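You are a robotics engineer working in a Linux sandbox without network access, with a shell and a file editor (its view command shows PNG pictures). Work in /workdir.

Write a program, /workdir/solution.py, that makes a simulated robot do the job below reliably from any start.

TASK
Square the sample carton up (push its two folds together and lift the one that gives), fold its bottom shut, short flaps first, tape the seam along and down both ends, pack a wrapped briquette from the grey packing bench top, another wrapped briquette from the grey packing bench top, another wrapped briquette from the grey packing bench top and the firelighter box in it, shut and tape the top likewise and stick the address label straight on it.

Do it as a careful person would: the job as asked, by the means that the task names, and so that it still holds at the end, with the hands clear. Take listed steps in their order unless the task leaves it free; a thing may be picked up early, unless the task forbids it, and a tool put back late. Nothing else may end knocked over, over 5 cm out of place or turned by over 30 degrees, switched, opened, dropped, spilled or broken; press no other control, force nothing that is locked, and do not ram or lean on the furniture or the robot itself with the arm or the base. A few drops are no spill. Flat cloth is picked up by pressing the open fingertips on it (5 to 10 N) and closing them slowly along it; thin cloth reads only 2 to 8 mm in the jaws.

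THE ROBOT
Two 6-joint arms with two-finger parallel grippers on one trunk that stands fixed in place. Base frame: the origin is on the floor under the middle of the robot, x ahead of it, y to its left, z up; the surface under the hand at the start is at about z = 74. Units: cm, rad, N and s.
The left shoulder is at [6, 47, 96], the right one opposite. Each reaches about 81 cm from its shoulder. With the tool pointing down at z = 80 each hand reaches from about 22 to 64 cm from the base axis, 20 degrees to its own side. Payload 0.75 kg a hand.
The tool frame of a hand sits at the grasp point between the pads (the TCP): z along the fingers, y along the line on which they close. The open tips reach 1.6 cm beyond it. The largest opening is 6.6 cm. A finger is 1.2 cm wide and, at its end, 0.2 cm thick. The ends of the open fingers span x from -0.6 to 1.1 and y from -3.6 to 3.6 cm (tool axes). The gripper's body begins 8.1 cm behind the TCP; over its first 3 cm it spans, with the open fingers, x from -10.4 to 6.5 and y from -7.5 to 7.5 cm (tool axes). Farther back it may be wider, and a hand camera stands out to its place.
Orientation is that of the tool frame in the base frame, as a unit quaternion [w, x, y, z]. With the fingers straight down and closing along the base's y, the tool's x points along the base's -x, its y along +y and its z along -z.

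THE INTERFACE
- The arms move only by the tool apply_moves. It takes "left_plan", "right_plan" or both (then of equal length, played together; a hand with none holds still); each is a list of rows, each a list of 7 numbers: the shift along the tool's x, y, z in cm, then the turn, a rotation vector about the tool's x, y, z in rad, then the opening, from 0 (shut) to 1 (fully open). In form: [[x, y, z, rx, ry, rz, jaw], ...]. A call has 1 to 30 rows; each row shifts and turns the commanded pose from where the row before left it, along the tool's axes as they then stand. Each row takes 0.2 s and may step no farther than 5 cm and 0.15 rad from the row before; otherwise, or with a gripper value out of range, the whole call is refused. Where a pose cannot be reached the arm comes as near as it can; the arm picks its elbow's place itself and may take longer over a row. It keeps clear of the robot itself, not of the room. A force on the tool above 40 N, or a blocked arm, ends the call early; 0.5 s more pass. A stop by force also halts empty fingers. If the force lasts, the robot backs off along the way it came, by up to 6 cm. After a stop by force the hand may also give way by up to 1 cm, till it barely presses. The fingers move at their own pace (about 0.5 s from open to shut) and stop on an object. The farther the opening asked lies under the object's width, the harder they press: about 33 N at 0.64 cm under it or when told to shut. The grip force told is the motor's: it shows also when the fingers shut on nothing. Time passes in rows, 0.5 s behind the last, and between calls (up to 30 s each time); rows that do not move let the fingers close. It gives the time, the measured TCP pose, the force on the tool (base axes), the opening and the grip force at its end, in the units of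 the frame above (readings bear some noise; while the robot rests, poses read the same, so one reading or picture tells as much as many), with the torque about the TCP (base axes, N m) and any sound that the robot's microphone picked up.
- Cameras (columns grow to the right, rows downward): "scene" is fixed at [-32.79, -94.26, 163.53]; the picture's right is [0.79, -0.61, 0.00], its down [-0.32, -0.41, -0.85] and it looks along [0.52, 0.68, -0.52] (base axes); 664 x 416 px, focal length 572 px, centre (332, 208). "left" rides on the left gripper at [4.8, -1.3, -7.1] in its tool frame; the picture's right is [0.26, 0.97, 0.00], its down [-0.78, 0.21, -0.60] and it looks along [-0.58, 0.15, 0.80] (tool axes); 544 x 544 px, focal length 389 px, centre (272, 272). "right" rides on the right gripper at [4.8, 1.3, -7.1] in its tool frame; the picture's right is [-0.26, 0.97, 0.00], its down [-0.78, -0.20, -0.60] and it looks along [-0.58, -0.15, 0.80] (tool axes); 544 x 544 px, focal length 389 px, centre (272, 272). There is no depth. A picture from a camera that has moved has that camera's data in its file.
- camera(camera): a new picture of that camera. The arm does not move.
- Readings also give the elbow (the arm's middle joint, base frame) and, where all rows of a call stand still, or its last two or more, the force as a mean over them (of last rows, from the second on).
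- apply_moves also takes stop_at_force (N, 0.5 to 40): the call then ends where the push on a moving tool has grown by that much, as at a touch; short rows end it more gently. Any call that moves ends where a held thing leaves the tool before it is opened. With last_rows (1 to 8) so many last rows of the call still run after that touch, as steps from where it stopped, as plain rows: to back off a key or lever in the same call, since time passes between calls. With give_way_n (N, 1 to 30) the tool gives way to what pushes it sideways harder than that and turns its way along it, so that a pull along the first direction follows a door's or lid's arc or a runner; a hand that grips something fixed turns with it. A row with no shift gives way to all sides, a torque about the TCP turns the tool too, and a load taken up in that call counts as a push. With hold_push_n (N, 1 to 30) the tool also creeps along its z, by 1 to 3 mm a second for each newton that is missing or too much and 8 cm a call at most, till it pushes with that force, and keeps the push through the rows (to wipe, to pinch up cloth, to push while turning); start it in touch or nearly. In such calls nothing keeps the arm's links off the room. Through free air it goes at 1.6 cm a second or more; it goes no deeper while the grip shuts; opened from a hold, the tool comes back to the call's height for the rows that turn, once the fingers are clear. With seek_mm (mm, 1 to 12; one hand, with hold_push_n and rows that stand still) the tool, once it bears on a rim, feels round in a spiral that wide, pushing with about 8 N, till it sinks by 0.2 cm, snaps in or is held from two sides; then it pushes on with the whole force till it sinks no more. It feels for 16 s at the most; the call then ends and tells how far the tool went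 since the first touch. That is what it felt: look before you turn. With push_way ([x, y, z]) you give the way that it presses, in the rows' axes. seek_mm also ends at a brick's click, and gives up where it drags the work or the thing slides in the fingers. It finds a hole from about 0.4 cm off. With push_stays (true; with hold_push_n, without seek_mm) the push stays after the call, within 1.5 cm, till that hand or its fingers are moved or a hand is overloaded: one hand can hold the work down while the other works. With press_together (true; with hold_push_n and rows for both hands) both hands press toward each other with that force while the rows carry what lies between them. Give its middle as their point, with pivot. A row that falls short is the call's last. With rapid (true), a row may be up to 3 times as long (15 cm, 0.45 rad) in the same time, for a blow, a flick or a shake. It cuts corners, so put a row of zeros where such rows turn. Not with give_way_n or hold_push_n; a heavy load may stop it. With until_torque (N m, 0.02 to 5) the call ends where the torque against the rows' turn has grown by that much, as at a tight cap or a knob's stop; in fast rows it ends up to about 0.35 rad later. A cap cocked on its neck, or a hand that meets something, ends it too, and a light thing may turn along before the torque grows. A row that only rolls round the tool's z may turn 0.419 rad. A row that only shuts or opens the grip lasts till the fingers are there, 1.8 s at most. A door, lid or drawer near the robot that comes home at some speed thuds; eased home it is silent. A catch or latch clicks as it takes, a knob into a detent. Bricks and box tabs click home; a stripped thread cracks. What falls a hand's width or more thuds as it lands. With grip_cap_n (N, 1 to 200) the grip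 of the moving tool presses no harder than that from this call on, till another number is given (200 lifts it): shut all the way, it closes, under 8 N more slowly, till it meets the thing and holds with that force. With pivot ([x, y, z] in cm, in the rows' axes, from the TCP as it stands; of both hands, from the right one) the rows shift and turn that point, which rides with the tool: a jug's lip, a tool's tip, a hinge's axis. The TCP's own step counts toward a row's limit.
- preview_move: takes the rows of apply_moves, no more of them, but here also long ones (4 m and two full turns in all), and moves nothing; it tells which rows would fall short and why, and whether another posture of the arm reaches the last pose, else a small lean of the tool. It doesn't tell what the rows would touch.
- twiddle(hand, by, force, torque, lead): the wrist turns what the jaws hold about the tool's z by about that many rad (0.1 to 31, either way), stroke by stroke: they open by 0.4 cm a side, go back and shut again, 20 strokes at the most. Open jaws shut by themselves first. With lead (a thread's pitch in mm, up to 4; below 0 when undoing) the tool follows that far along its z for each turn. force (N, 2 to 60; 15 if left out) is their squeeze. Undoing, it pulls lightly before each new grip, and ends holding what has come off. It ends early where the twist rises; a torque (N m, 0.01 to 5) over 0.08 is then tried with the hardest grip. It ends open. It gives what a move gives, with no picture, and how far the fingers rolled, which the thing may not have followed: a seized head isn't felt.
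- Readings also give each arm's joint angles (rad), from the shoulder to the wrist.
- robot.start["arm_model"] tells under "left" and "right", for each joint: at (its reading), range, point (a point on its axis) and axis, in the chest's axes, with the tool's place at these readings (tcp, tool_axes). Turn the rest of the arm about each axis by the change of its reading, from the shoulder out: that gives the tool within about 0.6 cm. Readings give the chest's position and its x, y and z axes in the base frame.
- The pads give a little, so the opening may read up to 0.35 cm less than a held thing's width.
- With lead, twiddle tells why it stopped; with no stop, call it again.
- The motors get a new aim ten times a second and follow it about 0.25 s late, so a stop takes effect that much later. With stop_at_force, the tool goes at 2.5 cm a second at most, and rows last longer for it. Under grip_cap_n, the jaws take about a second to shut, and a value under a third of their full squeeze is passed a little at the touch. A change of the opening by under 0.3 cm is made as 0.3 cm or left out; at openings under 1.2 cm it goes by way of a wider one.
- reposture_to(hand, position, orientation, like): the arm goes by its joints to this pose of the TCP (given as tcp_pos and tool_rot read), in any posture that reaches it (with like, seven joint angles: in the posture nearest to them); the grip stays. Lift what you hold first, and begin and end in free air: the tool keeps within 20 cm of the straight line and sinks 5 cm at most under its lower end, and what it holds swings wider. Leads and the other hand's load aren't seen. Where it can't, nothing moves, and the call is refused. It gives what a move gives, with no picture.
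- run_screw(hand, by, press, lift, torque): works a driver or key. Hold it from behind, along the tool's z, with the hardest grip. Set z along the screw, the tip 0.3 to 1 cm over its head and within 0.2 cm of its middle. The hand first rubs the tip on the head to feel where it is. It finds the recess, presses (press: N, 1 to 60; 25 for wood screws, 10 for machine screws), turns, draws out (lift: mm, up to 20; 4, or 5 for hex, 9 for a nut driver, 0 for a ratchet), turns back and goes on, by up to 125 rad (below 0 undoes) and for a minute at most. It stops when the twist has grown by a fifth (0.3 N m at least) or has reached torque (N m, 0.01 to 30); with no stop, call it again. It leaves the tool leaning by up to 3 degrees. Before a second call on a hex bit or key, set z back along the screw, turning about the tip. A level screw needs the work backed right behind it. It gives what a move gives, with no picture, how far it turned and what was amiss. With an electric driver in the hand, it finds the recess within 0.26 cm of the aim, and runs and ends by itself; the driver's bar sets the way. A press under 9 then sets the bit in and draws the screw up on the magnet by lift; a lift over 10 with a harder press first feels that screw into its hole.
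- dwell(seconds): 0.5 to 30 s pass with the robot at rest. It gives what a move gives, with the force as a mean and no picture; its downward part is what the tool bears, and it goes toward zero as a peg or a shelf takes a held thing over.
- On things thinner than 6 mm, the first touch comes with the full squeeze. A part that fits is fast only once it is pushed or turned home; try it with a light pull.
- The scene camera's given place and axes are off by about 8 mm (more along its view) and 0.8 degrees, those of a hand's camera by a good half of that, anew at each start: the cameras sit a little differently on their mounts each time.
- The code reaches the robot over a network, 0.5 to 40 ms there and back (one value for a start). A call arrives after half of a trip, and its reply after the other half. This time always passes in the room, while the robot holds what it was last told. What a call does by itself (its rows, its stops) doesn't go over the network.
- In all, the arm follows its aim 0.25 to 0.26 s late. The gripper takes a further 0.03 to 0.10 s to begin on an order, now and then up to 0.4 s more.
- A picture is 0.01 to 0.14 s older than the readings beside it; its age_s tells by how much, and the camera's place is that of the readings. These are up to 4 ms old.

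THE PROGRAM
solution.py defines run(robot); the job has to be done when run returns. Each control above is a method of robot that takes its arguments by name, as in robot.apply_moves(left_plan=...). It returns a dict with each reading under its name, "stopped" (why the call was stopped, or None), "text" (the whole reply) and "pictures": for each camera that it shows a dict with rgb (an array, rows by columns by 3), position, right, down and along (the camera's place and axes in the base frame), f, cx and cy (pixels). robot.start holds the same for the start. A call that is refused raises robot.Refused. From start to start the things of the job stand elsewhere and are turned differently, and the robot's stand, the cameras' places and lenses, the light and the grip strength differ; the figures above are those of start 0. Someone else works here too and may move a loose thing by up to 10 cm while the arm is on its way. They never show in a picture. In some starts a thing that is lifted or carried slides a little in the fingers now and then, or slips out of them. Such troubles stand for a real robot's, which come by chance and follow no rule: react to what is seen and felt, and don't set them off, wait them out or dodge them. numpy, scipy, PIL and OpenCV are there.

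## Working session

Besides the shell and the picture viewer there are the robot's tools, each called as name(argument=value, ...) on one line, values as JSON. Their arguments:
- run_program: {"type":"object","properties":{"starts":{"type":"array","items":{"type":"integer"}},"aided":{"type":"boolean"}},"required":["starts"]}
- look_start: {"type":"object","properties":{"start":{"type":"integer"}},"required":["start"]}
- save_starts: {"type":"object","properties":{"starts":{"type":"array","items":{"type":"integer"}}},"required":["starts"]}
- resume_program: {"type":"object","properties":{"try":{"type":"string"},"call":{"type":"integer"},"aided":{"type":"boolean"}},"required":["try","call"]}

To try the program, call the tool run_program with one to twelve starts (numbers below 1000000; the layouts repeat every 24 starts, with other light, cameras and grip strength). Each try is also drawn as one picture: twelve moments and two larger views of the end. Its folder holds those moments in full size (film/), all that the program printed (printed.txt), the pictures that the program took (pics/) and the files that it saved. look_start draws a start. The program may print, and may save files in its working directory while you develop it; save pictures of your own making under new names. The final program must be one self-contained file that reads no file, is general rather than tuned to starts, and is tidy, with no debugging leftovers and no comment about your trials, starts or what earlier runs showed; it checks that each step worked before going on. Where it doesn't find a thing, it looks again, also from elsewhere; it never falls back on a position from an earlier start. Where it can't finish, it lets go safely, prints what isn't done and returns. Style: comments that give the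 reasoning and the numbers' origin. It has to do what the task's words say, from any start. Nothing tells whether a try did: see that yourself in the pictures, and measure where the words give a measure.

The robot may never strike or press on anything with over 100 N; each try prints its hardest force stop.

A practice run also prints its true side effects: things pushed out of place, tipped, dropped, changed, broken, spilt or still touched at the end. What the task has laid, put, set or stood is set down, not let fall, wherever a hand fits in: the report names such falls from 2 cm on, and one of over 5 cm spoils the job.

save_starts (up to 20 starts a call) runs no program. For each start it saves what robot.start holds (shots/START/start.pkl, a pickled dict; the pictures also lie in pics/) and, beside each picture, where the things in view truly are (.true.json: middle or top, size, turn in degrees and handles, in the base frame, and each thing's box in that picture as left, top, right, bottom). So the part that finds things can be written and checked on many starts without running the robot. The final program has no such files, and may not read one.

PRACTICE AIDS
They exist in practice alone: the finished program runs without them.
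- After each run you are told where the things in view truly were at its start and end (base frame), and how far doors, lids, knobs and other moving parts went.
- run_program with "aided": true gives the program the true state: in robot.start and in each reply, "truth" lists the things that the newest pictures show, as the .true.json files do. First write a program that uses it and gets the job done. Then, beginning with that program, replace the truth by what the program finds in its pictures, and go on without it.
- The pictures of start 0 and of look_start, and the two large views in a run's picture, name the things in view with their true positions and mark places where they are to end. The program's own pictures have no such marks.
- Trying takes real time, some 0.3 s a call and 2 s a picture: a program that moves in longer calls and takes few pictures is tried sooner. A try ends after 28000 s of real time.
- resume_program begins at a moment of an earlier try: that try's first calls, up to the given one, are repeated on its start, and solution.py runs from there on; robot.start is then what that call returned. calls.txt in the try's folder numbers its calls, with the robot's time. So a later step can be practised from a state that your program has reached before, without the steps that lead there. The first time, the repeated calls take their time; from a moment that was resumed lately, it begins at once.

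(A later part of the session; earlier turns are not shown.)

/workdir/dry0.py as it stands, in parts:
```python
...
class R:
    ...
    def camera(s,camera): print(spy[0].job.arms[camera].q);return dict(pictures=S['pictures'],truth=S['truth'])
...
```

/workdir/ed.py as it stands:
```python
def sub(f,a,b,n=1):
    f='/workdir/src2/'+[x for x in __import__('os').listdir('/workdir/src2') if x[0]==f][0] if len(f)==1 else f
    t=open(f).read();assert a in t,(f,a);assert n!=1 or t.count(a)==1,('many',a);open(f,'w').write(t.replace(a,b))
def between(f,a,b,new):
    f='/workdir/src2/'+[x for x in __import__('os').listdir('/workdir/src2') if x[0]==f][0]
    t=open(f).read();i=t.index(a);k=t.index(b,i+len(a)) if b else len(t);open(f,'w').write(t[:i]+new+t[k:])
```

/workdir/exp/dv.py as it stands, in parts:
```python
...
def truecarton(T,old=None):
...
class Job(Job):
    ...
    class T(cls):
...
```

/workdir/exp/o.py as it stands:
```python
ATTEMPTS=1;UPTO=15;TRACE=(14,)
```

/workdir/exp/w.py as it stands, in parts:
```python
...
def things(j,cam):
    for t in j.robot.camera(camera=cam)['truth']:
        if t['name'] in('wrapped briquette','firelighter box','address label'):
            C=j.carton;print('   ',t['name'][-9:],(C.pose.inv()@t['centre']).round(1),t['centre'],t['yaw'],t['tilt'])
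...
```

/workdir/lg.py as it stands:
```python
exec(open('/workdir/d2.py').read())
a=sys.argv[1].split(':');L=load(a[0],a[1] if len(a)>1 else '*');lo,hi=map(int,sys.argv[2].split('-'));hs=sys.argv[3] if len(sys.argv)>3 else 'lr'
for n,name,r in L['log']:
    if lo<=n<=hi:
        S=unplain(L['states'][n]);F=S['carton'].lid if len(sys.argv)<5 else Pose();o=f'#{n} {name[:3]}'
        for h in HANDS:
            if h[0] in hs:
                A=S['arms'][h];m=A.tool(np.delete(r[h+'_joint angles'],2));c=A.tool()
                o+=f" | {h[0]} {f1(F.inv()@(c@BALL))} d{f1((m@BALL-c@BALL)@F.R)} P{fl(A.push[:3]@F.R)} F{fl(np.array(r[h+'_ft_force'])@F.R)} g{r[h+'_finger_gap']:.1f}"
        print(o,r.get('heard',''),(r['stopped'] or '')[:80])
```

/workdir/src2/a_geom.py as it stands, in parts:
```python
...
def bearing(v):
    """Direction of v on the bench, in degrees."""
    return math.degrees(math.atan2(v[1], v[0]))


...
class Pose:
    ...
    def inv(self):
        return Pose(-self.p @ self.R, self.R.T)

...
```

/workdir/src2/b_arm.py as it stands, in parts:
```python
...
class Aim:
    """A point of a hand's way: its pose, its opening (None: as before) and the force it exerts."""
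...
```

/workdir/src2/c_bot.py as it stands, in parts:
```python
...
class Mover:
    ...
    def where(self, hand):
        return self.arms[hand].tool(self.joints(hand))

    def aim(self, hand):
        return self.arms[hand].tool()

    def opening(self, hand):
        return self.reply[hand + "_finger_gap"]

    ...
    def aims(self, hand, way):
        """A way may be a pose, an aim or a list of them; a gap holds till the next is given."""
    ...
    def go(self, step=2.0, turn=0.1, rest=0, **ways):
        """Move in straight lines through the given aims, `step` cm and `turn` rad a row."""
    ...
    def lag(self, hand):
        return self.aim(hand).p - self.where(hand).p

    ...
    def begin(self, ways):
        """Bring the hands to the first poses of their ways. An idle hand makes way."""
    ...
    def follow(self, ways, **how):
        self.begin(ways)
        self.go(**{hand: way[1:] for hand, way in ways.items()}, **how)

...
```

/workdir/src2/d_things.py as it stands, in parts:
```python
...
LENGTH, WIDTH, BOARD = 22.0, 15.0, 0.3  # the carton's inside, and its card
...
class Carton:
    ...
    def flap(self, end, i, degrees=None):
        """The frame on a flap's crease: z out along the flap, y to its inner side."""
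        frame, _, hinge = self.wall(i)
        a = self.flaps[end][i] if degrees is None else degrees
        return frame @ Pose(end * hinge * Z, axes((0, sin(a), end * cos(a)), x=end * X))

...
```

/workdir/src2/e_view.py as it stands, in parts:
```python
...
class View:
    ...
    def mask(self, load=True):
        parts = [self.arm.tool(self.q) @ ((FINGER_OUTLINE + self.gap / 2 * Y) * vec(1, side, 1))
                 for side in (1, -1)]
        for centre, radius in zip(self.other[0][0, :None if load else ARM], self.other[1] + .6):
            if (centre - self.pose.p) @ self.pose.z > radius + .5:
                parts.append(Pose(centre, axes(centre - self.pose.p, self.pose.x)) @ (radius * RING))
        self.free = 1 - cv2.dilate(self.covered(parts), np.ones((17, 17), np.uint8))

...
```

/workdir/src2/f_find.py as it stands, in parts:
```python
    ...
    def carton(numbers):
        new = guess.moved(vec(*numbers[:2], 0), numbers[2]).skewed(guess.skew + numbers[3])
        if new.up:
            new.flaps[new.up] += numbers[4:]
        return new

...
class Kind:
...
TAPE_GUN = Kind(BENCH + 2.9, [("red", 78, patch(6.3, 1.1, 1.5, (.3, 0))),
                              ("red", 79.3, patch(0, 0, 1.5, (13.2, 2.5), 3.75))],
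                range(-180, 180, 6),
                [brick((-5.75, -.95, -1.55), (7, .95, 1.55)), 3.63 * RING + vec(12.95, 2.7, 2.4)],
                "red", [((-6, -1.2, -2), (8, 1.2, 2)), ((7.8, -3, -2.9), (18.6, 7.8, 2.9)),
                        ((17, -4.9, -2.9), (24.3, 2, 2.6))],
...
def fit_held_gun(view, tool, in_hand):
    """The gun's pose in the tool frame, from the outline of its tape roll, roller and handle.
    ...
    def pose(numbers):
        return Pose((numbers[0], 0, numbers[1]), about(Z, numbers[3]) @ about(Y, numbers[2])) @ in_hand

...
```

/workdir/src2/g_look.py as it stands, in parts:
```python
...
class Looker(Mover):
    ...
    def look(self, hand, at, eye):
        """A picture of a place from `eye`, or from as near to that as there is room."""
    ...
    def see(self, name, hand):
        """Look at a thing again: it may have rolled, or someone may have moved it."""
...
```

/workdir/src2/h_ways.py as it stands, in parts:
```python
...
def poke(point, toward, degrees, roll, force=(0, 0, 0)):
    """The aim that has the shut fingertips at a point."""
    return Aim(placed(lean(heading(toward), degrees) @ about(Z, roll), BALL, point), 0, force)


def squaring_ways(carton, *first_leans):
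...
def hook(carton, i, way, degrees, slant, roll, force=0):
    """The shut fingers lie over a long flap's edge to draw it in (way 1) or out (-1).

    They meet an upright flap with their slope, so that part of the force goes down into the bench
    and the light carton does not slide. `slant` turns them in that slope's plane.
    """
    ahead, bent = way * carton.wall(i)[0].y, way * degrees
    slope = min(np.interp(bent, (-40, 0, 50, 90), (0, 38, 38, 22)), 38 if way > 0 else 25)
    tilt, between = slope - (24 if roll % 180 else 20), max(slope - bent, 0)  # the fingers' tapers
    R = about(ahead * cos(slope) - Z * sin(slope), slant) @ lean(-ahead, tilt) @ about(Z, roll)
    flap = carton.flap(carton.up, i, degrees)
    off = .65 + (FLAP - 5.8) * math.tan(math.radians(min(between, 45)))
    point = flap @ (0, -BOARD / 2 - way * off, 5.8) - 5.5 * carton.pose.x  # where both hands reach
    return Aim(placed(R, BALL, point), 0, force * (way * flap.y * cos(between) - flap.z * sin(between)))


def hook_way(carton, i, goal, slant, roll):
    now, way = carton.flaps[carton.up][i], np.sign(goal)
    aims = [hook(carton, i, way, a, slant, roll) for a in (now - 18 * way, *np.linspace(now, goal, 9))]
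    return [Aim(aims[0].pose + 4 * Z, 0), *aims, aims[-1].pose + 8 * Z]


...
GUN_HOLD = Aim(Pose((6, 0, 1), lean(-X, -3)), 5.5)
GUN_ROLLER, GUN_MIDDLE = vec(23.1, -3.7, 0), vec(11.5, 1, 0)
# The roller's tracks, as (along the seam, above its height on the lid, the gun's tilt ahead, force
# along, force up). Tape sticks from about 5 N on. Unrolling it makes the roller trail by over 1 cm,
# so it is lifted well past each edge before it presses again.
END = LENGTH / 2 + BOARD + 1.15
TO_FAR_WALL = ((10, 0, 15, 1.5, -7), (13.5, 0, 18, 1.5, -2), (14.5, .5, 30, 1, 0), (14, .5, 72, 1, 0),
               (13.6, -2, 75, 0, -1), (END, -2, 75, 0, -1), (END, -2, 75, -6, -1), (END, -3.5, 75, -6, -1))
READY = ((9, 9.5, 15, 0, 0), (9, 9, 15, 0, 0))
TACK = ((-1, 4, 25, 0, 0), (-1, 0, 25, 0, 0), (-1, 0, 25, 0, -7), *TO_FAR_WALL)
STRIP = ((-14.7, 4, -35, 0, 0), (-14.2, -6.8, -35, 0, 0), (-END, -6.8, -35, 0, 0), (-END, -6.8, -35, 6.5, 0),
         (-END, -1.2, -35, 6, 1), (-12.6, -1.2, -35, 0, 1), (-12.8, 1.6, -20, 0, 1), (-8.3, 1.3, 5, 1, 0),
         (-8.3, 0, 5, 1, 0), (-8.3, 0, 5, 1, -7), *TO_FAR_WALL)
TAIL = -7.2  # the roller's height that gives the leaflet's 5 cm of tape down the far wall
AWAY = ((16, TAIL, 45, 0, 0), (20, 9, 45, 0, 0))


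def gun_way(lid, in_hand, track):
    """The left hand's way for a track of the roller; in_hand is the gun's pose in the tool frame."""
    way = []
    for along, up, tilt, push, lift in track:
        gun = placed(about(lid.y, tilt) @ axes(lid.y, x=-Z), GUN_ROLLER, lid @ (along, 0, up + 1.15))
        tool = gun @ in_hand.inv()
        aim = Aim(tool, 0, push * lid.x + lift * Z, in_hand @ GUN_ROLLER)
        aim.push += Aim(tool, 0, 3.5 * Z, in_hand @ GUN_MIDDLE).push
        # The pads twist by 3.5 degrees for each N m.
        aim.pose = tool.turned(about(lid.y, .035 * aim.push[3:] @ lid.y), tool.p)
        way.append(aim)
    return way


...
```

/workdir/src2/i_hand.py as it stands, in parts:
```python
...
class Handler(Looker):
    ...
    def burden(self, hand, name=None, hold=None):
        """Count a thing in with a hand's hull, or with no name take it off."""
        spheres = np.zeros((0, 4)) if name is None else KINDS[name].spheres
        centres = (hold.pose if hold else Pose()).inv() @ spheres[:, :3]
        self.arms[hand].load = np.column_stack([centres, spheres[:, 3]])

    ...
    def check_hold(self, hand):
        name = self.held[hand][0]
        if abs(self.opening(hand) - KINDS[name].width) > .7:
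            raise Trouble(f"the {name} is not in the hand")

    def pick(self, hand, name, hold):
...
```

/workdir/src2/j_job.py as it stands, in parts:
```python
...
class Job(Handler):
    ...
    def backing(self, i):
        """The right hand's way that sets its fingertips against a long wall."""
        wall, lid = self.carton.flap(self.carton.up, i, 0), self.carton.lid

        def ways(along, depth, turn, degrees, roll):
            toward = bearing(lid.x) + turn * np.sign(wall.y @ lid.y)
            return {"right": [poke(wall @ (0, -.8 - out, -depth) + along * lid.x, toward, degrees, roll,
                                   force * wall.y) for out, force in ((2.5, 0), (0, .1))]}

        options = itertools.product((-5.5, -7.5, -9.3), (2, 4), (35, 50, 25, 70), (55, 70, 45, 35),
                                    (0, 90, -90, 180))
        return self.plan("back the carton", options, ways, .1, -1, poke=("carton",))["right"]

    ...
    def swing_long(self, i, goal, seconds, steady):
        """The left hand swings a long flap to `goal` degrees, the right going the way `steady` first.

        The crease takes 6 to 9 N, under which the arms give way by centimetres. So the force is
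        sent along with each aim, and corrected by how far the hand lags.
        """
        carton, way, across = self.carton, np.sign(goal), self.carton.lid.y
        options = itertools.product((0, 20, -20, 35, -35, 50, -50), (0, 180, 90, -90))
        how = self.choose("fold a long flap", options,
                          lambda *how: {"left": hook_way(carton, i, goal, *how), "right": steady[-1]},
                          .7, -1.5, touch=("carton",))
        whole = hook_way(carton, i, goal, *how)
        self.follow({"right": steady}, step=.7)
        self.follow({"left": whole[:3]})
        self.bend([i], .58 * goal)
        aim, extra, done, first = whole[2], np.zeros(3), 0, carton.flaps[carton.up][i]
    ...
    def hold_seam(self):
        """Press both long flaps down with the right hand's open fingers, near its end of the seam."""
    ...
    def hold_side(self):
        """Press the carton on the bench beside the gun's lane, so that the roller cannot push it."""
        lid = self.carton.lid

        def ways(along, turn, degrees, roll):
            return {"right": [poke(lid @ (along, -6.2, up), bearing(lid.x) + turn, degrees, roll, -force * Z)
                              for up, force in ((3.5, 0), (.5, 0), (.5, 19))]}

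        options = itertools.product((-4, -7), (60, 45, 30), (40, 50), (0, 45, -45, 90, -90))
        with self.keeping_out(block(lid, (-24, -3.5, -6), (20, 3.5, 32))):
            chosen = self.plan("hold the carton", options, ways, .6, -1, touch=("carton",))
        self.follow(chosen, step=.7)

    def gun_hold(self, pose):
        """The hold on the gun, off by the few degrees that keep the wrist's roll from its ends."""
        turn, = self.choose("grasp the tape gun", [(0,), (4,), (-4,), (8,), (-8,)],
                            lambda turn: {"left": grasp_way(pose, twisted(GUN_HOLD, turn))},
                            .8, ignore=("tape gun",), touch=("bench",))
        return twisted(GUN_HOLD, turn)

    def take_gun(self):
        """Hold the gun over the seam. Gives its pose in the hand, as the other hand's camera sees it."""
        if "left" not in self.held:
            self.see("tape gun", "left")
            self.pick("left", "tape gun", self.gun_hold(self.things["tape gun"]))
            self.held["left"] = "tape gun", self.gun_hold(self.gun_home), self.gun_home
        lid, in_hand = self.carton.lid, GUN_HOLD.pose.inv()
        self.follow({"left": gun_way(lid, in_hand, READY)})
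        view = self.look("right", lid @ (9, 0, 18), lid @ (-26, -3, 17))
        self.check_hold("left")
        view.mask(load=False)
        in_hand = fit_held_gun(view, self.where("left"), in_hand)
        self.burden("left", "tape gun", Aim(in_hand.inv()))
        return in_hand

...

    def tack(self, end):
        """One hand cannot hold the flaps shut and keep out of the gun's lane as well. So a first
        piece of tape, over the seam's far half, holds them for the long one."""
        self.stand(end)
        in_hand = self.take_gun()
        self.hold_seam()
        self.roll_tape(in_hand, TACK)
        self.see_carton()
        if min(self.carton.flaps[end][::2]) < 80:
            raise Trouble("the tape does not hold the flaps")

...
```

```bash
cd /workdir && head -22 runs/072_start27/printed.txt | cut -c1-200; grep -n "in hand" runs/06[5-7]*/printed.txt; sed -n '/^def fit_held_gun/,$p' src2/f_find.py
```

```text
== 14 tack the top shut @620 t=1454.6
  #626 carton [35.4 20.2 72.8] 89 [51 85 53 101] sh 0.76 err [-0.1 -0.4 0.0 -0.3] true 90 [52 87 53 87]
  #629 tape gun [30.3 48.7 15.6] err [0.1 -0.4 -0.4]
   in hand [0.8 0.6 1.9] [0.1 -6.3 2.0]
#646 [0.0 5.0][0 4] roller [-1.1 0.1 4.5] tilt 27 inh [-1.1 -6.5 -0.6] C [0.4 -0.1 -0.0 0.5][90 90 90 nan] F [2 1 -5] g2.18 
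#648 [0.0 1.0][0 4] roller [-1.2 0.2 0.8] tilt 27 inh [-1.1 -6.3 -0.4] C [0.4 -0.1 -0.0 0.5][90 90 90 nan] F [1 -0 -1] g2.18 
#649 l [ 35.6  23.7 103.8] d [-0.1  0.1 -0.5] r1.1 F [1. 0. 2.] g 2.18  {'heard': 'rip'}
#650 [0.3 0.9][0 -4] roller [-0.7 0.3 0.2] tilt 26 inh [-1.3 -7.0 -0.6] C [0.4 -0.1 -0.0 0.5][90 90 90 nan] F [1 -1 2] g2.18 rip
#651 l [ 37.9  31.2 104.3] d [-0.2  0.2 -0.4] r2.1 F [ 2. -3. -2.] g 2.18  {'heard': 'rip, rip'}
#652 [11.3 1.1][2 -4] roller [10.8 0.5 0.3] tilt 15 inh [-1.3 -7.1 -0.4] C [0.4 -0.1 -0.0 0.5][90 90 90 nan] F [-2 -3 -2] g2.18 rip, rip
#654 [14.8 1.1][2 2] roller [14.5 0.4 0.1] tilt 17 inh [-1.3 -7.0 -0.4] C [0.4 -0.1 -0.0 0.5][90 90 90 nan] F [-0 -3 -4] g2.18 
#656 [15.8 1.3][1 4] roller [15.4 0.3 1.1] tilt 31 inh [-1.2 -6.5 -0.2] C [0.4 -0.1 -0.0 0.5][90 90 90 nan] F [-1 1 -6] g2.18 
#658 [15.4 0.4][1 4] roller [15.0 0.1 1.1] tilt 74 inh [-1.2 -6.5 -0.1] C [0.4 -0.1 -0.0 0.5][90 90 90 nan] F [-3 2 -2] g2.18 
#660 [15.0 -2.2][0 2] roller [14.5 0.3 -1.5] tilt 77 inh [-1.2 -6.6 -0.6] C [0.4 -0.1 -0.0 0.5][90 90 90 nan] F [-3 2 -2] g2.18 
#662 [13.9 -2.2][0 2] roller [13.4 0.2 -1.6] tilt 76 inh [-1.2 -6.8 -0.1] C [0.4 -0.1 -0.0 0.5][90 90 90 nan] F [2 -1 -7] g2.18 
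#663 l [43.2 48.4 91.9] d [-0.4 -1.5 -0. ] r3.1 F [ 1.  0. -2.] g 2.18  {'heard': 'rip'}
#664 [13.6 -1.7][-6 2] roller [11.2 0.7 -0.3] tilt 81 inh [-1.3 -7.2 -0.4] C [0.4 -0.1 -0.0 0.5][90 90 90 nan] F [0 -1 -2] g2.18 rip
#666 [13.6 -3.2][-6 2] roller [10.7 0.9 -0.4] tilt 85 inh [-1.2 -6.6 -0.7] C [0.4 -0.1 -0.0 0.5][90 90 90 nan] F [-0 1 3] g2.18 
#668 [13.6 -6.9][-6 2] roller [10.1 1.0 -0.4] tilt 96 inh [-0.7 -6.1 -8.8] C [0.4 -0.1 -0.0 0.5][90 90 90 nan] F [-1 0 5] g2.34 
#669 l [42.  44.2 92.5] d [-0.2 -0.3  0.5] r9.0 F [2. 2. 0.] g 2.41  {'heard': 'rip'}
#670 [13.4 -6.4][-3 4] roller [8.4 0.7 -0.2] tilt 77 inh [-0.2 -4.4 -11.2] C [0.4 -0.1 -0.0 0.5][90 90 90 nan] F [3 -2 0] g2.41 rip
#671 l [41.7 43.5 93.1] d [-0.  -0.4  0.7] r9.2 F [2. 2. 1.] g 2.41  {'heard': 'rip'}
runs/065_start27/printed.txt:5:   in hand [-0.5 0.0 -0.0] [0.0 -0.2 0.0]
runs/065_start27/printed.txt:37:   in hand [-0.3 0.0 0.6] [0.0 -1.8 0.0]
runs/066_start27/printed.txt:11:   in hand [-0.2 -0.0 0.3] [-0.0 -1.4 -0.0]
runs/066_start27/printed.txt:14:   in hand [-0.4 0.8 0.7] [0.1 -2.9 2.7]
runs/066_start27/printed.txt:17:   in hand [-0.1 0.0 -2.9] [-0.0 9.9 0.0]
runs/066_start27/printed.txt:21:   in hand [-1.3 0.0 -0.7] [-0.0 3.4 0.0]
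runs/066_start27/printed.txt:27:   in hand [-1.6 1.1 -3.1] [-0.4 11.3 3.9]
runs/066_start27/printed.txt:29:   in hand [-1.5 0.0 -4.8] [-0.0 17.7 0.0]
runs/067_start27/printed.txt:7:   in hand [0.5 -0.1 0.2] [-0.0 -1.2 -0.5]
runs/067_start27/printed.txt:15:   in hand [1.2 -0.2 -0.6] [0.0 1.3 -0.6]
def fit_held_gun(view, tool, in_hand):
    """The gun's pose in the tool frame, from the outline of its tape roll, roller and handle.

    Between the pads it can slide and turn in their plane, and twist a little.
    """
    def pose(numbers):
        return Pose((numbers[0], 0, numbers[1]), about(Z, numbers[3]) @ about(Y, numbers[2])) @ in_hand

    tape = np.vstack([radius * RING + vec(u, v, w) for w in (-2.4, 2.4)
                      for radius, u, v in ((5.5, 12.95, 2.7), (1.15, 23.1, -3.7))])
    numbers, share, _ = fit([view], lambda n: [tool @ pose(n) @ s for s in (tape, TAPE_GUN.solids[0])],
                            "warm", np.zeros(4), vec(.7, .5, 6, 3), (40, 24, 16, 10, 6, 4))
    if share < .35:
        raise Trouble("the tape gun does not sit in the hand as it should")
    return pose(numbers)


def taped(views, lid):
    """Whether tape lies over the whole seam, and from its ends at least 3.5 cm down the walls.

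    Its gloss can wash out its colour, so it is only asked to look warmer than the card beside it.
    """
    faces = [(Z, np.outer(np.linspace(-10, 10, 20), X))]
    faces += [(side * X, side * (LENGTH / 2 + BOARD) * X - np.outer(np.linspace(1.2, 3.5, 6), Z))
              for side in (-1, 1)]
    across = vec(-.9, -.3, .3, .9, -6, -5, 5, 6)[:, None, None] * Y
    for normal, line in faces:
        points, found = lid @ (line + across), np.zeros(len(line), bool)
        for view in views:
            warmth, free = view.sample("warmth", view.project(points))
            if unit(view.pose.p - points[0, 0]) @ lid.R @ normal > .15 and free[4:].any():
                found |= free[:4].all(0) & (warmth[:4].mean(0) > np.median(warmth[4:][free[4:]]) + .15)
        if found.mean() < .8:
            return False
    return True


def away_from(boxes, distance, z=BENCH + 1):
    """The cells of the map that are at least so far from the boxes."""
    return box_distance(MAP + z * Z, boxes) > distance


def find_room(views):
    """The bench's front edge, the map's cells where things may lie, and the fixed things."""
    # A wooden bench with other work adjoins on the right, and a wall 119 cm to the left of that.
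    wood = np.median(from_above(views, "warm", BENCH, 1)[36:90], axis=0) > .5
    right = MAP[0, np.argmin(np.convolve(wood, np.ones(20))[19:] > 0), 1]
    along = MAP[0, :, 1] - right
    light = from_above(views, "light", BENCH, 0)
    rise = np.roll(light, -2, axis=0) - np.roll(light, 2, axis=0)
    edge = np.median(rise[20:52, abs(along - 50) < 50], axis=1)  # the floor before it is dark
    front = MAP[20 + edge.argmax(), 0, 0] + .5 if edge.max() > .3 else 18.0
    # The leaflet is 42 cm wide and leans back by 28 degrees from a bright, straight foot.
    _, p, degrees = search([(ramp(rise, .1, .3), patch(.8, 21, 2))], range(-16, 17, 2),
                           (abs(MAP[..., 0] - front - 41) < 14) & (abs(along - 65) < 35))
    foot = flat(p, degrees)
    usable = (abs(along - 60) < 58) & away_from([block(foot, (0, -30, 0), (50, 30, 9))], 1.5)
    return front, usable, {
        "leaflet": [block(foot @ Pose(R=about(Y, 28)), (0, -22, 0), (16, 22, 30.5))],
        "room": [block(Pose(), (0, -150, 0), (150, right - 2, 90)),
                 block(Pose(), (-50, right + 118, 0), (150, 150, 250)),
                 block(Pose(), (front + 59, -150, 0), (150, 150, 250))]}
```

```bash
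cd /workdir && cat > tmp/e1.py <<'EOF'
exec(open('/workdir/ed.py').read())
between('h','# The roller\'s tracks, as','def gun_way(','''# The roller's tracks, as (along the seam, above its height on the lid, the gun's tilt ahead, force
# along, force up). Tape sticks from about 5 N on. Unrolling it makes the roller trail by over 1 cm,
# so it is lifted well past each edge before it presses again. Each leg ends with such a new press.
END = LENGTH / 2 + BOARD + 1.15
READY = ((9, 9, 15, 0, 0),)
TO_FAR_WALL = ((10, 0, 15, 1.5, -7), (13.5, 0, 18, 1.5, -2), (14.5, .5, 30, 1, 0), (14, .5, 72, 1, 0),
               (13.6, -2.9, 75, 0, -1), (END, -2.9, 75, 0, -1), (END, -2.9, 75, -5.5, -1))
TACK = (((-1, 4, 25, 0, 0), (-1, 0, 25, 0, 0), (-1, 0, 25, 0, -7)), TO_FAR_WALL)
STRIP = (((-13, 9, -5, 0, 0), (-14.7, 4, -35, 0, 0), (-14.2, -6.5, -35, 0, 0), (-END, -6.5, -35, 0, 0),
          (-END, -6.5, -35, 5.5, 0)),
         ((-END, -1.2, -35, 5.5, 1), (-12.6, -1.2, -35, 0, 1), (-12.8, 1.6, -20, 0, 1), (-8.3, 1.3, 5, 1, 0),
          (-8.3, 0, 5, 1, 0), (-8.3, 0, 5, 1, -7)), TO_FAR_WALL)
TAIL = -7.2  # the roller's height that gives the leaflet's 5 cm of tape down the far wall
AWAY = ((16, TAIL, 45, 0, 0), (20, 9, 45, 0, 0))


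''')
between('j','    def take_gun(self','    def tack(self','''    def take_gun(self, legs):
        """Hold the gun over the seam. Gives its pose in the hand, as the other hand's camera sees it."""
        if "left" not in self.held:
            self.see("tape gun", "left")
            self.pick("left", "tape gun", self.gun_hold(self.things["tape gun"]))
            self.held["left"] = "tape gun", self.gun_hold(self.gun_home), self.gun_home
        lid, in_hand = self.carton.lid, GUN_HOLD.pose.inv()
        self.begin({"left": gun_way(lid, in_hand, sum(legs, READY) + AWAY)})
        self.go(left=gun_way(lid, in_hand, READY))
        view = self.look("right", lid @ (9, 0, 18), lid @ (-26, -3, 17))
        self.check_hold("left")
        view.mask(load=False)
        in_hand = fit_held_gun(view, self.where("left"), in_hand)
        self.burden("left", "tape gun", Aim(in_hand.inv()))
        return in_hand

    def roll_tape(self, in_hand, legs):
        lid, pressing = self.carton.lid, ()

        def roll(*track, rest=0):
            self.go(step=.7, rest=rest, left=gun_way(lid, in_hand, track))
            self.check_hold("left")

        for leg in legs:
            roll(*pressing, *leg, rest=2)
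            # The hand's lag tells where the card really is, and 1 cm makes 4 N.
            pressing, normal = leg[-1:], lid.x if leg[-1][1] else Z
            lid = lid - normal * np.clip(self.lag("left") @ normal, -.8, .8)
        roll((END, -4, *pressing[0][2:]))
        # Pressing on the wall twists the gun between the pads: the roller drops by 11 times what
        # they part. Too low, the tape roll would meet the carton's edge before the blade cuts.
        up = min(TAIL + self.lag("left")[2] + 11 * (self.opening("left") - TAPE_GUN.width), -4)
        roll((END, up, *pressing[0][2:]))
        # Tilting the gun back brings its blade onto the tape, at about 42 degrees.
        for tilt in range(53, 30, -3):
            roll((END, up, tilt, -3, 0))
            if "snap" in self.heard:
                break
        roll(*AWAY, rest=3)
        self.go(step=1, right=[self.aim("right"), self.aim("right") + 6 * Z])

''')
sub('j','''        in_hand = self.take_gun()
        self.hold_seam()''','''        in_hand = self.take_gun(TACK)
        self.hold_seam()''')
sub('j','in_hand = self.take_gun()','in_hand = self.take_gun(STRIP)')
sub('h','''    return [Aim(aims[0].pose + 4 * Z, 0), *aims''','''    return [Aim(aims[0].pose + 4 * carton.flap(carton.up, i).z, 0), *aims''')
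EOF
python3 tmp/e1.py; echo 'ATTEMPTS=1;UPTO=16;TRACE=(15,)' > exp/o.py && ./m 70 620
```

```text
(no output)
```

resume_program(try="070_start27", call=620, aided=true)

```text
start 27: the program ran to its end; ended at 1660 s after 120 calls; force stops 1, the hardest at 40 N; side effects: none; picture: runs/073_start27/film.png
truly, at the start (base frame, cm): wrapped briquette middle [29.9, -13.8, 75.9], turned -15.0 degrees; sample carton inside top [34.6, 29.6, 81.8], turned -78.0 degrees; wrapped briquette middle [27.6, -25.0, 75.9], turned -136.0 degrees; wrapped briquette middle [26.5, -3.2, 75.9], turned -23.0 degrees; firelighter box middle [40.0, -24.5, 75.5], turned -141.0 degrees; address label middle [47.0, -10.4, 81.5], turned -53.0 degrees; sample carton front bottom flap middle [30.3, 28.6, 74.2], turned to 0.0 degrees (shut 90.0, open 0.0); sample carton back bottom flap middle [33.5, 14.0, 75.1], turned to 0.0 degrees (shut 90.0, open 0.0); sample carton left bottom flap middle [29.9, 32.1, 74.8], turned to 0.0 degrees (shut 90.0, open 0.0); sample carton back wall middle [42.2, 15.9, 75.1], turned to 178.0 degrees (shut 90.0, open 0.0); sample carton left wall middle [38.2, 34.0, 74.8], turned to 2.0 degrees (shut 90.0, open 0.0); sample carton right bottom flap middle [34.6, 10.6, 74.4], turned to -0.0 degrees (shut 90.0, open 0.0); sample carton front top flap middle [47.6, 32.5, 74.2], turned to 0.0 degrees (shut 90.0, open 0.0); sample carton left top flap middle [46.5, 35.8, 74.8], turned to 0.0 degrees (shut 90.0, open 0.0); sample carton back top flap middle [50.8, 17.8, 75.1], turned to 0.0 degrees (shut 90.0, open 0.0); label feeder middle [49.1, -8.8, 77.7], turned -53.0 degrees
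truly, at the end (base frame, cm): sample carton middle [42.4, 12.0, 79.3], turned -102.0 degrees; address label middle [47.0, -10.4, 81.5], turned -53.0 degrees; sample carton front top flap middle [38.7, 12.8, 84.3], turned to 90.2 degrees (shut 90.0, open 0.0); red tape gun middle [39.2, 53.4, 76.9], turned 15.0 degrees; sample carton right top flap middle [33.4, 6.4, 83.9], turned to 89.9 degrees (shut 90.0, open 0.0); sample carton back top flap middle [31.1, 14.4, 84.3], turned to 89.7 degrees (shut 90.0, open 0.0); sample carton right wall middle [32.6, 2.6, 79.3], turned to 89.9 degrees (shut 90.0, open 0.0); sample carton back wall middle [27.4, 15.1, 79.2], turned to 90.1 degrees (shut 90.0, open 0.0); sample carton left wall middle [37.2, 24.5, 79.3], turned to 89.9 degrees (shut 90.0, open 0.0); label feeder middle [49.1, -8.8, 77.7], turned -53.0 degrees; carton leaflet middle [68.6, 29.7, 87.3], turned -85.0 degrees
truly, parts that move: sample carton front bottom flap turns from 90 (shut) to 0 (open) degrees: 0 at the start, 0 to 0 on the way, 0 at the end; sample carton back bottom flap turns from 90 (shut) to 0 (open) degrees: 0 at the start, 0 to 0 on the way, 0 at the end; sample carton left bottom flap turns from 90 (shut) to 0 (open) degrees: 0 at the start, 0 to 0 on the way, 0 at the end; sample carton back wall turns from 90 (shut) to 0 (open) degrees: 178 at the start, 90.1 to 178 on the way, 90.1 at the end; sample carton left wall turns from 90 (shut) to 0 (open) degrees: 2 at the start, 2 to 89.9 on the way, 89.9 at the end; sample carton right bottom flap turns from 90 (shut) to 0 (open) degrees: -0 at the start, -0 to -0 on the way, -0 at the end; sample carton front top flap turns from 90 (shut) to 0 (open) degrees: 0 at the start, 0 to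 90.3 on the way, 90.2 at the end; sample carton left top flap turns from 90 (shut) to 0 (open) degrees: 0 at the start, 0 to 90 on the way, 90 at the end
8 
#706 [15.2 -0.2][1 4] roller [14.5 -0.1 0.3] tilt 72 inh [-0.1 -0.8 0.1] C [0.4 0.0 -0.0 0.3][90 nan 90 90] F [-2 2 -2] g2.18 
#708 [14.8 -3.8][0 2] roller [14.1 -0.1 -3.3] tilt 74 inh [-0.1 -0.6 0.0] C [0.4 0.0 -0.0 0.3][90 nan 90 90] F [-2 1 -2] g2.18 
#710 [13.7 -3.8][0 2] roller [13.4 -0.0 -3.6] tilt 74 inh [0.0 0.2 0.3] C [0.4 0.0 -0.0 0.3][90 nan 90 90] F [5 -3 -8] g2.18 
#711 l [43.4 47.8 90.8] d [-0.1  0.3 -0.1] r1.9 F [ 3.  7. -8.] g 2.21  {'heard': 'rip'}
#712 [13.5 -3.4][-6 2] roller [13.4 -0.1 -3.7] tilt 73 inh [-0.2 -0.6 2.5] C [0.4 0.0 -0.0 0.3][90 nan 90 90] F [8 -1 -8] g2.21 rip
#714 [13.7 -4.5][-6 2] roller [13.5 -0.1 -4.8] tilt 72 inh [-0.3 -0.8 3.8] C [0.4 0.0 -0.0 0.3][90 nan 90 90] F [5 1 -0] g2.23 
#715 l [43.5 48.  87.1] d [0.  0.  0.2] r0.9 F [ 0.  6. -0.] g 2.23  {'heard': 'rip, snap, rip'}
#716 [13.7 -7.1][-6 2] roller [13.5 -0.1 -7.3] tilt 72 inh [-0.4 -0.9 3.8] C [0.4 0.0 -0.0 0.4][90 nan 90 90] F [5 1 -0] g2.23 rip, snap, rip
#718 [13.7 -6.6][-3 4] roller [13.4 0.0 -7.1] tilt 51 inh [-0.4 -0.8 4.1] C [0.4 0.0 -0.0 0.4][90 nan 90 90] F [4 -2 -9] g2.23 
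#720 [13.7 -6.5][-3 4] roller [13.4 -0.2 -7.0] tilt 49 inh [-0.4 -1.0 3.8] C [0.4 0.0 -0.0 0.4][90 nan 90 90] F [4 -2 -10] g2.23 
#722 [13.6 -6.5][-3 4] roller [13.6 -0.2 -7.1] tilt 45 inh [-0.4 -0.9 4.3] C [0.4 0.0 -0.0 0.4][90 nan 90 90] F [4 -2 -9] g2.23 
#724 [13.6 -6.4][-3 4] roller [13.5 -0.3 -7.0] tilt 42 inh [-0.4 -1.2 4.3] C [0.4 0.0 -0.0 0.4][90 nan 90 90] F [3 -2 -8] g2.23 
#725 l [41.3 41.  94.8] d [0.  0.1 0. ] r0.6 F [ 4.  3. -8.] g 2.25  {'heard': 'snap'}
#726 [13.6 -6.3][-3 4] roller [13.5 -0.3 -6.9] tilt 40 inh [-0.5 -1.4 4.2] C [0.4 0.0 -0.0 0.4][90 nan 90 90] F [4 -3 -8] g2.25 snap
#728 [17.6 -7.3][0 4] roller [17.6 -0.2 -8.0] tilt 41 inh [-0.4 -1.1 4.4] C [0.4 0.0 -0.0 0.4][90 nan 90 90] F [-1 1 -2] g2.25 
#730 [21.6 8.9][0 4] roller [21.6 -0.2 8.3] tilt 41 inh [-0.4 -1.1 4.2] C [0.4 0.0 -0.0 0.4][90 nan 90 90] F [-0 0 -7] g2.25 
#737 r [34.5 -1.1 97.4] d [ 4.8 11.4 -9. ] r43.0 F [-5. -6. -2.] g 6.61 stopped in row 5 (right hand): the force on the tool passed its limit at 40 N (the reading 
  #737 carton [35.4 20.1 72.7] 89 [90 85 90 102] sh 0.74 
Trying to tape the top: stopped in row 5 (right hand): the force on the tool passed its limit at 40 N (the readings are from after the stop); the commanded pose is now the measured one.
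#738 reposture left [0.   0.01 0.   0.01 0.   0.   0.  ]
#739 reposture right [ 0.    0.02  0.    0.01 -0.    0.    0.  ]
GAVE UP
```

```bash
cd /workdir && grep -v " l \[" runs/073_start27/printed.txt | head -32 | cut -c1-150
```

```text
== 14 tack the top shut @620 t=1454.6
  #626 carton [35.4 20.2 72.9] 89 [52 85 53 102] sh 0.73 err [-0.1 -0.4 0.0 -0.2] true 90 [52 87 53 87]
  #629 tape gun [30.3 48.7 15.6] err [0.1 -0.4 -0.4]
   in hand [0.8 0.3 0.7] [0.0 -2.7 1.1]
  #659 carton [35.4 20.1 72.7] 89 [90 85 90 102] sh 0.78 err [-0.1 -0.4 0.0 -0.5] true 90 [90 90 90 90]
== 15 tape the top @659 t=1535.2
  #662 carton [35.4 20.1 72.7] 89 [90 85 90 102] sh 0.74 err [-0.1 -0.5 0.0 -0.5] true 90 [90 90 90 90]
   in hand [0.8 0.1 -0.1] [0.0 -0.8 0.3]
#673 [-12.0 10.2][0 4] roller [-12.6 -0.1 9.8] tilt -6 inh [-0.1 -0.5 1.0] C [0.5 0.0 -0.0 0.5][90 nan 90 90] F [4 0 -4] g2.18 
#675 [-14.4 5.6][0 4] roller [-14.5 -0.1 4.8] tilt -36 inh [-0.1 -0.4 0.8] C [0.5 0.0 -0.0 0.4][90 nan 90 nan] F [6 1 -3] g2.18 
#677 [-13.9 -4.9][0 4] roller [-14.1 -0.0 -5.6] tilt -36 inh [-0.1 -0.2 0.5] C [0.5 0.0 -0.0 0.4][90 nan 90 90] F [0 0 -2] g2.18 
#679 [-12.1 -4.9][0 4] roller [-12.3 0.1 -6.4] tilt -36 inh [-0.1 -0.4 0.4] C [0.5 0.0 -0.0 0.4][90 nan 90 90] F [-5 -2 -8] g2.18 
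#681 [-11.7 -4.3][6 4] roller [-12.1 -0.1 -6.3] tilt -36 inh [-0.1 -0.8 -1.0] C [0.5 0.0 -0.0 0.4][90 nan 90 90] F [-8 -1 -6] g2.18 rip
#683 [-11.7 -4.3][6 4] roller [-12.1 0.0 -6.3] tilt -36 inh [0.0 -0.2 -1.5] C [0.5 0.0 -0.0 0.4][90 nan 90 90] F [-5 1 -5] g2.18 
#685 [-11.6 1.1][6 4] roller [-9.8 -0.9 0.5] tilt -42 inh [-0.0 -0.3 -0.8] C [0.5 0.0 -0.0 0.4][90 nan 90 nan] F [-4 -1 -6] g2.18 snap, rip
#687 [-12.2 0.5][0 4] roller [-12.4 -0.3 -0.6] tilt -36 inh [-0.1 -0.7 -0.0] C [0.5 0.0 -0.0 0.4][90 nan 90 90] F [-0 1 -5] g2.18 
#689 [-12.1 3.1][0 4] roller [-12.6 -0.4 1.9] tilt -21 inh [-0.1 -0.7 -0.2] C [0.5 0.0 -0.0 0.4][90 nan 90 nan] F [-5 -1 -6] g2.18 
#691 [-7.0 2.3][1 4] roller [-7.4 -0.3 1.7] tilt 3 inh [-0.2 -1.0 0.1] C [0.4 0.0 -0.0 0.3][90 nan 90 90] F [-4 -2 -5] g2.18 
#693 [-7.0 1.0][1 4] roller [-7.5 -0.3 0.6] tilt 4 inh [-0.1 -0.8 -0.2] C [0.4 0.0 -0.0 0.3][90 nan 90 90] F [-1 1 -3] g2.18 
#695 [-7.2 1.0][1 -4] roller [-7.4 -0.3 0.4] tilt 3 inh [-0.2 -0.7 0.4] C [0.4 0.0 -0.0 0.3][90 nan 90 90] F [-1 0 3] g2.18 rip
#697 [-7.2 0.8][1 -4] roller [-7.4 -0.3 0.4] tilt 3 inh [-0.1 -0.6 0.5] C [0.4 0.0 -0.0 0.3][90 nan 90 90] F [-2 0 5] g2.18 
#700 [11.6 0.6][2 -4] roller [10.8 0.1 0.3] tilt 14 inh [-0.1 -0.8 -0.3] C [0.4 0.0 -0.0 0.3][90 nan 90 90] F [-2 -3 1] g2.18 rip, rip, rip, rip, rip
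#702 [15.0 0.5][2 2] roller [14.9 0.2 -0.1] tilt 15 inh [-0.1 -0.6 0.2] C [0.4 0.0 -0.0 0.3][90 nan 90 90] F [-0 -4 -6] g2.18 
#704 [16.0 0.7][1 4] roller [15.4 0.1 0.6] tilt 29 inh [-0.1 -0.5 -0.2] C [0.4 0.0 -0.0 0.3][90 nan 90 90] F [-2 3 -3] g2.18 
#706 [15.2 -0.2][1 4] roller [14.5 -0.1 0.3] tilt 72 inh [-0.1 -0.8 0.1] C [0.4 0.0 -0.0 0.3][90 nan 90 90] F [-2 2 -2] g2.18 
#708 [14.8 -3.8][0 2] roller [14.1 -0.1 -3.3] tilt 74 inh [-0.1 -0.6 0.0] C [0.4 0.0 -0.0 0.3][90 nan 90 90] F [-2 1 -2] g2.18 
#710 [13.7 -3.8][0 2] roller [13.4 -0.0 -3.6] tilt 74 inh [0.0 0.2 0.3] C [0.4 0.0 -0.0 0.3][90 nan 90 90] F [5 -3 -8] g2.18 
#712 [13.5 -3.4][-6 2] roller [13.4 -0.1 -3.7] tilt 73 inh [-0.2 -0.6 2.5] C [0.4 0.0 -0.0 0.3][90 nan 90 90] F [8 -1 -8] g2.21 rip
#714 [13.7 -4.5][-6 2] roller [13.5 -0.1 -4.8] tilt 72 inh [-0.3 -0.8 3.8] C [0.4 0.0 -0.0 0.3][90 nan 90 90] F [5 1 -0] g2.23 
#716 [13.7 -7.1][-6 2] roller [13.5 -0.1 -7.3] tilt 72 inh [-0.4 -0.9 3.8] C [0.4 0.0 -0.0 0.4][90 nan 90 90] F [5 1 -0] g2.23 rip, snap, rip
#718 [13.7 -6.6][-3 4] roller [13.4 0.0 -7.1] tilt 51 inh [-0.4 -0.8 4.1] C [0.4 0.0 -0.0 0.4][90 nan 90 90] F [4 -2 -9] g2.23 
#720 [13.7 -6.5][-3 4] roller [13.4 -0.2 -7.0] tilt 49 inh [-0.4 -1.0 3.8] C [0.4 0.0 -0.0 0.4][90 nan 90 90] F [4 -2 -10] g2.23 
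```

```bash
cd /workdir && grep " l \[" runs/073_start27/printed.txt | head -6 | cut -c1-150; ./py lg.py 73 730-738 r | cut -c1-120
cat > exp/o.py <<'EOF'
def main(j):
    s=j.robot;s.verbose=False;lid=j.carton.lid
    def test(name,mk,forces):
        j.follow({'right':[mk(3.5,0),mk(0,0)]},step=.7)
        for f in forces:
            j.go(step=.7,rest=25,right=[mk(0,0),mk(0,f)]);lag=j.lag('right')[2];F=j.reply['right_ft_force'][2]
            j.go(step=.7,rest=2,right=[mk(0,0),mk(2.5,0)]);s.camera(camera='scene');T=truecarton(s.fresh,j.carton)
            print(name,f,'lag %.2f'%lag,F,'z %.2f'%T.pose.p[2],j.opening('right'))
            if T.pose.p[2]>79.4: s.camera(camera='right');return True
    def mk(roll,gap):
        def one(up,f):
            a=poke(lid@(-7,-5.8,up+.5),bearing(lid.x)+30,50,roll,-f*Z);a.gap=gap;return a
        return one
    test('0',mk(0,0),(19,25,30)) or test('90open',mk(90,1.5),(19,25)) or test('90',mk(90,0),(6,8,10,12,14,16,18,20,23)) or test('-90',mk(-90,0),(6,8,10,12,14,16,18,20,23))
EOF
./m 70 662
```

```text
#644 l [ 35.6  23.6 103.6] d [-0.1 -0.  -0.4] r0.9 F [1. 0. 4.] g 2.18  {'heard': 'rip'}
#645 l [ 41.1  41.4 102. ] d [ 0.   0.  -0.1] r1.1 F [ 1. -1. -2.] g 2.18  {'heard': 'rip, rip'}
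#646 l [43.1 48.2 90.6] d [-0.2  0.1  0.1] r1.8 F [ 3.  6. -4.] g 2.18  {'heard': 'rip'}
#647 l [43.1 48.2 89.5] d [-0.1  0.1 -0. ] r0.5 F [ 0.  5. -1.] g 2.2  {'heard': 'rip'}
#648 l [43.1 48.2 86.8] d [-0.2  0.1 -0. ] r0.9 F [ 0.  6. -1.] g 2.2  {'heard': 'rip, snap, rip'}
#653 l [41.  41.1 94.6] d [-0.   0.2  0.1] r0.5 F [ 3.  5. -8.] g 2.23  {'heard': 'snap'}
#731 app | r [-4.0 -6.2 6.5] d[-0.4 0.2 -2.7] P[0 0 0] F[5 -1 -7] g0.0  
#732 app | r [-4.0 -6.2 6.5] d[-0.3 0.3 -1.6] P[0 0 0] F[4 -2 -4] g0.0  
#733 app | r [-4.0 -6.2 6.5] d[-0.3 0.3 -1.4] P[0 0 0] F[5 -2 -5] g0.0  
#734 app | r [-4.0 -6.2 6.5] d[-0.3 0.3 -1.3] P[0 0 0] F[4 -2 -5] g0.0  
#735 app | r [-4.0 -6.2 6.5] d[-0.3 0.3 -1.3] P[0 0 0] F[4 -3 -5] g0.0  
#736 app | r [-4.0 -6.2 6.5] d[-0.3 0.3 -1.2] P[0 0 0] F[5 -2 -6] g0.0  
#737 app | r [-20.3 -5.0 11.9] d[12.5 -1.0 -8.8] P[0 0 0] F[-7 3 -2] g6.6  stopped in row 5 (right hand): the force on t
#738 rep | r [-7.8 -6.0 3.1] d[0.1 -0.0 -0.1] P[0 0 0] F[-6 3 0] g6.6  
```

resume_program(try="070_start27", call=662, aided=true)

```text
start 27: the program ran to its end; ended at 1592 s after 21 calls; force stops 0; side effects: order carton front top is still touched; order gun is still touched; picture: runs/074_start27/film.png
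truly, at the start (base frame, cm): wrapped briquette middle [29.9, -13.8, 75.9], turned -15.0 degrees; sample carton inside top [34.6, 29.6, 81.8], turned -78.0 degrees; wrapped briquette middle [27.6, -25.0, 75.9], turned -136.0 degrees; wrapped briquette middle [26.5, -3.2, 75.9], turned -23.0 degrees; firelighter box middle [40.0, -24.5, 75.5], turned -141.0 degrees; address label middle [47.0, -10.4, 81.5], turned -53.0 degrees; sample carton front bottom flap middle [30.3, 28.6, 74.2], turned to 0.0 degrees (shut 90.0, open 0.0); sample carton back bottom flap middle [33.5, 14.0, 75.1], turned to 0.0 degrees (shut 90.0, open 0.0); sample carton left bottom flap middle [29.9, 32.1, 74.8], turned to 0.0 degrees (shut 90.0, open 0.0); sample carton back wall middle [42.2, 15.9, 75.1], turned to 178.0 degrees (shut 90.0, open 0.0); sample carton left wall middle [38.2, 34.0, 74.8], turned to 2.0 degrees (shut 90.0, open 0.0); sample carton right bottom flap middle [34.6, 10.6, 74.4], turned to -0.0 degrees (shut 90.0, open 0.0); sample carton front top flap middle [47.6, 32.5, 74.2], turned to 0.0 degrees (shut 90.0, open 0.0); sample carton left top flap middle [46.5, 35.8, 74.8], turned to 0.0 degrees (shut 90.0, open 0.0); sample carton back top flap middle [50.8, 17.8, 75.1], turned to 0.0 degrees (shut 90.0, open 0.0); label feeder middle [49.1, -8.8, 77.7], turned -53.0 degrees
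truly, at the end (base frame, cm): sample carton middle [42.7, 17.9, 79.8], turned -107.0 degrees; address label middle [47.0, -10.4, 81.5], turned -53.0 degrees; red tape gun middle [43.3, 45.8, 108.5], turned -106.0 degrees; sample carton right top flap middle [33.2, 13.3, 84.8], turned to 90.0 degrees (shut 90.0, open 0.0); sample carton front top flap middle [39.1, 19.3, 84.8], turned to 90.3 degrees (shut 90.0, open 0.0); sample carton right wall middle [32.1, 9.5, 80.3], turned to 89.8 degrees (shut 90.0, open 0.0); sample carton back top flap middle [31.7, 21.5, 84.8], turned to 90.0 degrees (shut 90.0, open 0.0); sample carton back wall middle [28.0, 22.4, 79.8], turned to 90.2 degrees (shut 90.0, open 0.0); label feeder middle [49.1, -8.8, 77.7], turned -53.0 degrees; carton leaflet middle [68.6, 29.7, 87.3], turned -85.0 degrees
truly, parts that move: sample carton front bottom flap turns from 90 (shut) to 0 (open) degrees: 0 at the start, 0 to 0 on the way, 0 at the end; sample carton back bottom flap turns from 90 (shut) to 0 (open) degrees: 0 at the start, 0 to 0 on the way, 0 at the end; sample carton left bottom flap turns from 90 (shut) to 0 (open) degrees: 0 at the start, 0 to 0 on the way, 0 at the end; sample carton back wall turns from 90 (shut) to 0 (open) degrees: 178 at the start, 90.2 to 178 on the way, 90.2 at the end; sample carton left wall turns from 90 (shut) to 0 (open) degrees: 2 at the start, 2 to 2 on the way, 2 at the end; sample carton right bottom flap turns from 90 (shut) to 0 (open) degrees: -0 at the start, -0 to -0 on the way, -0 at the end; sample carton front top flap turns from 90 (shut) to 0 (open) degrees: 0 at the start, 0 to 90.3 on the way, 90.3 at the end; sample carton left top flap turns from 90 (shut) to 0 (open) degrees: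 0 at the start, 0 to 0 on the way, 0 at the end
0 19 lag -0.11 20.4 z 79.20 0.0
0 25 lag -0.08 26.4 z 79.20 0.0
0 30 lag -0.04 31.6 z 79.20 0.0
90open 19 lag -0.17 21.0 z 79.74 1.51
```

View /workdir/runs/073_start27/film.png

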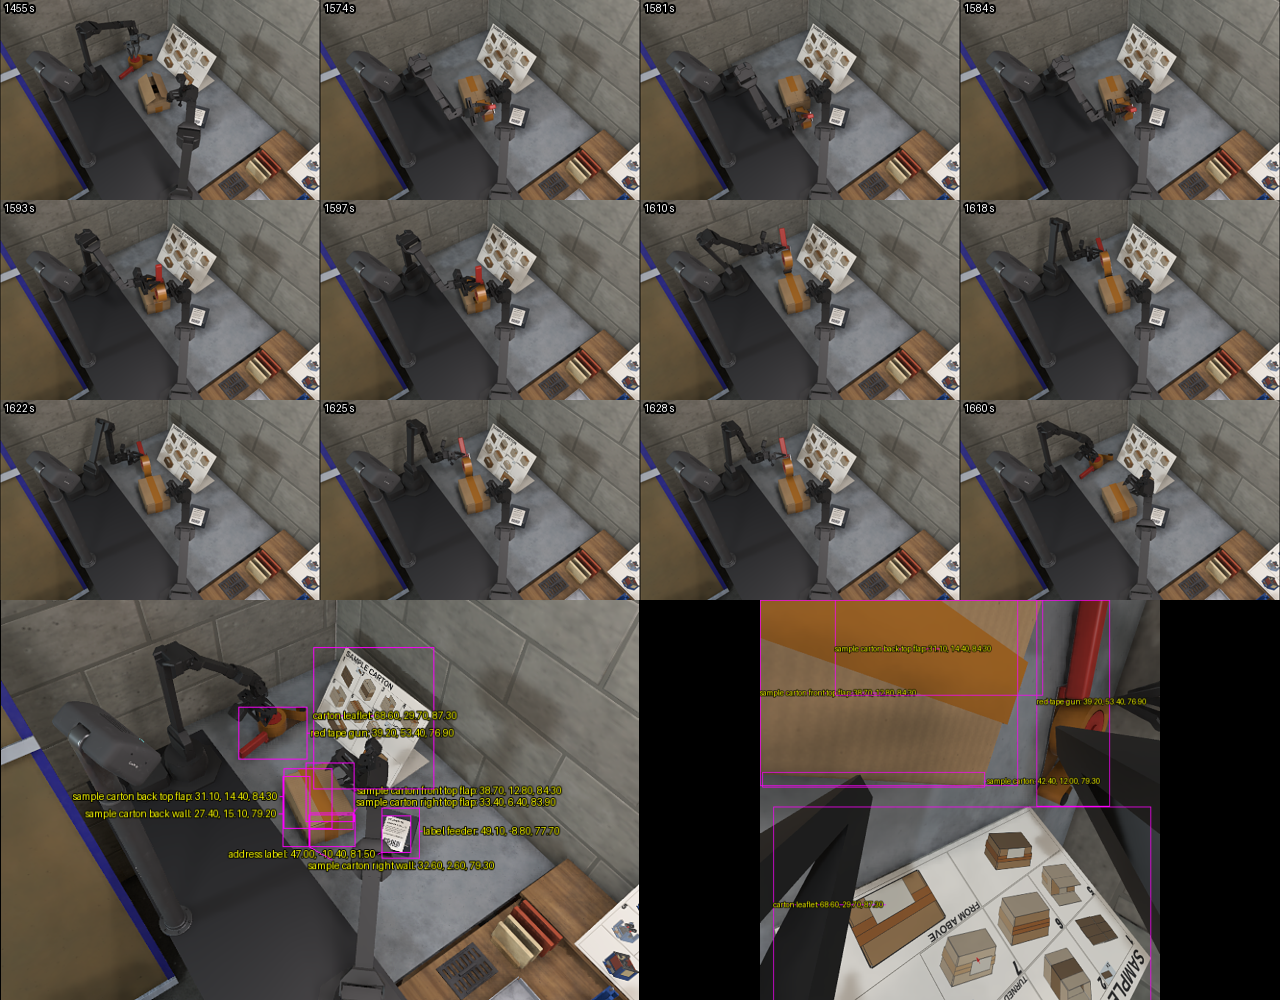

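```bash
cd /workdir && cat > tmp/e1.py <<'EOF'
exec(open('/workdir/ed.py').read())
sub('j','itertools.product((-4, -7), (60, 45, 30), (40, 50), (0, 45, -45, 90, -90))','itertools.product((-4, -6, -8), (55, 45, 38, 32), (40, 50, 57), (0, 25, -25))')
sub('j','''(55, 70, 45, 35),
                                    (0, 90, -90, 180))''','''(55, 70, 45, 35), (90, -90))''')
sub('j','(0, 20, -20, 35, -35, 50, -50), (0, 180, 90, -90))','(0, 20, -20, 35, -35, 50, -50), (0, 180))')
sub('h','''    tilt, between = slope - (24 if roll % 180 else 20), max(slope - bent, 0)  # the fingers' tapers''','''    tilt, between = slope - 20, max(slope - bent, 0)  # the fingers taper by 20 degrees''')
sub('h','''    """The aim that has the shut fingertips at a point."""''','''    """The aim that has the shut fingertips at a point.

    Hard presses are made with the tips edge-on: pressed flatwise, a thin tip catches in the card.
    """''')
sub('h','-6.5, -35','-6.1, -35',0)
sub('h','-8.3,','-9.3,',0)
sub('h','TAIL = -7.2','TAIL = -5.9')
sub('h','(-END, -1.2, -35, 5.5, 1), (-12.6, -1.2, -35, 0, 1)','(-END, -1.6, -35, 5.5, 1), (-12.6, -1.6, -35, 0, 1)')
EOF
python3 tmp/e1.py; echo 'ATTEMPTS=2' > exp/o.py && ./m 68 463
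```

```text
(no output)
```

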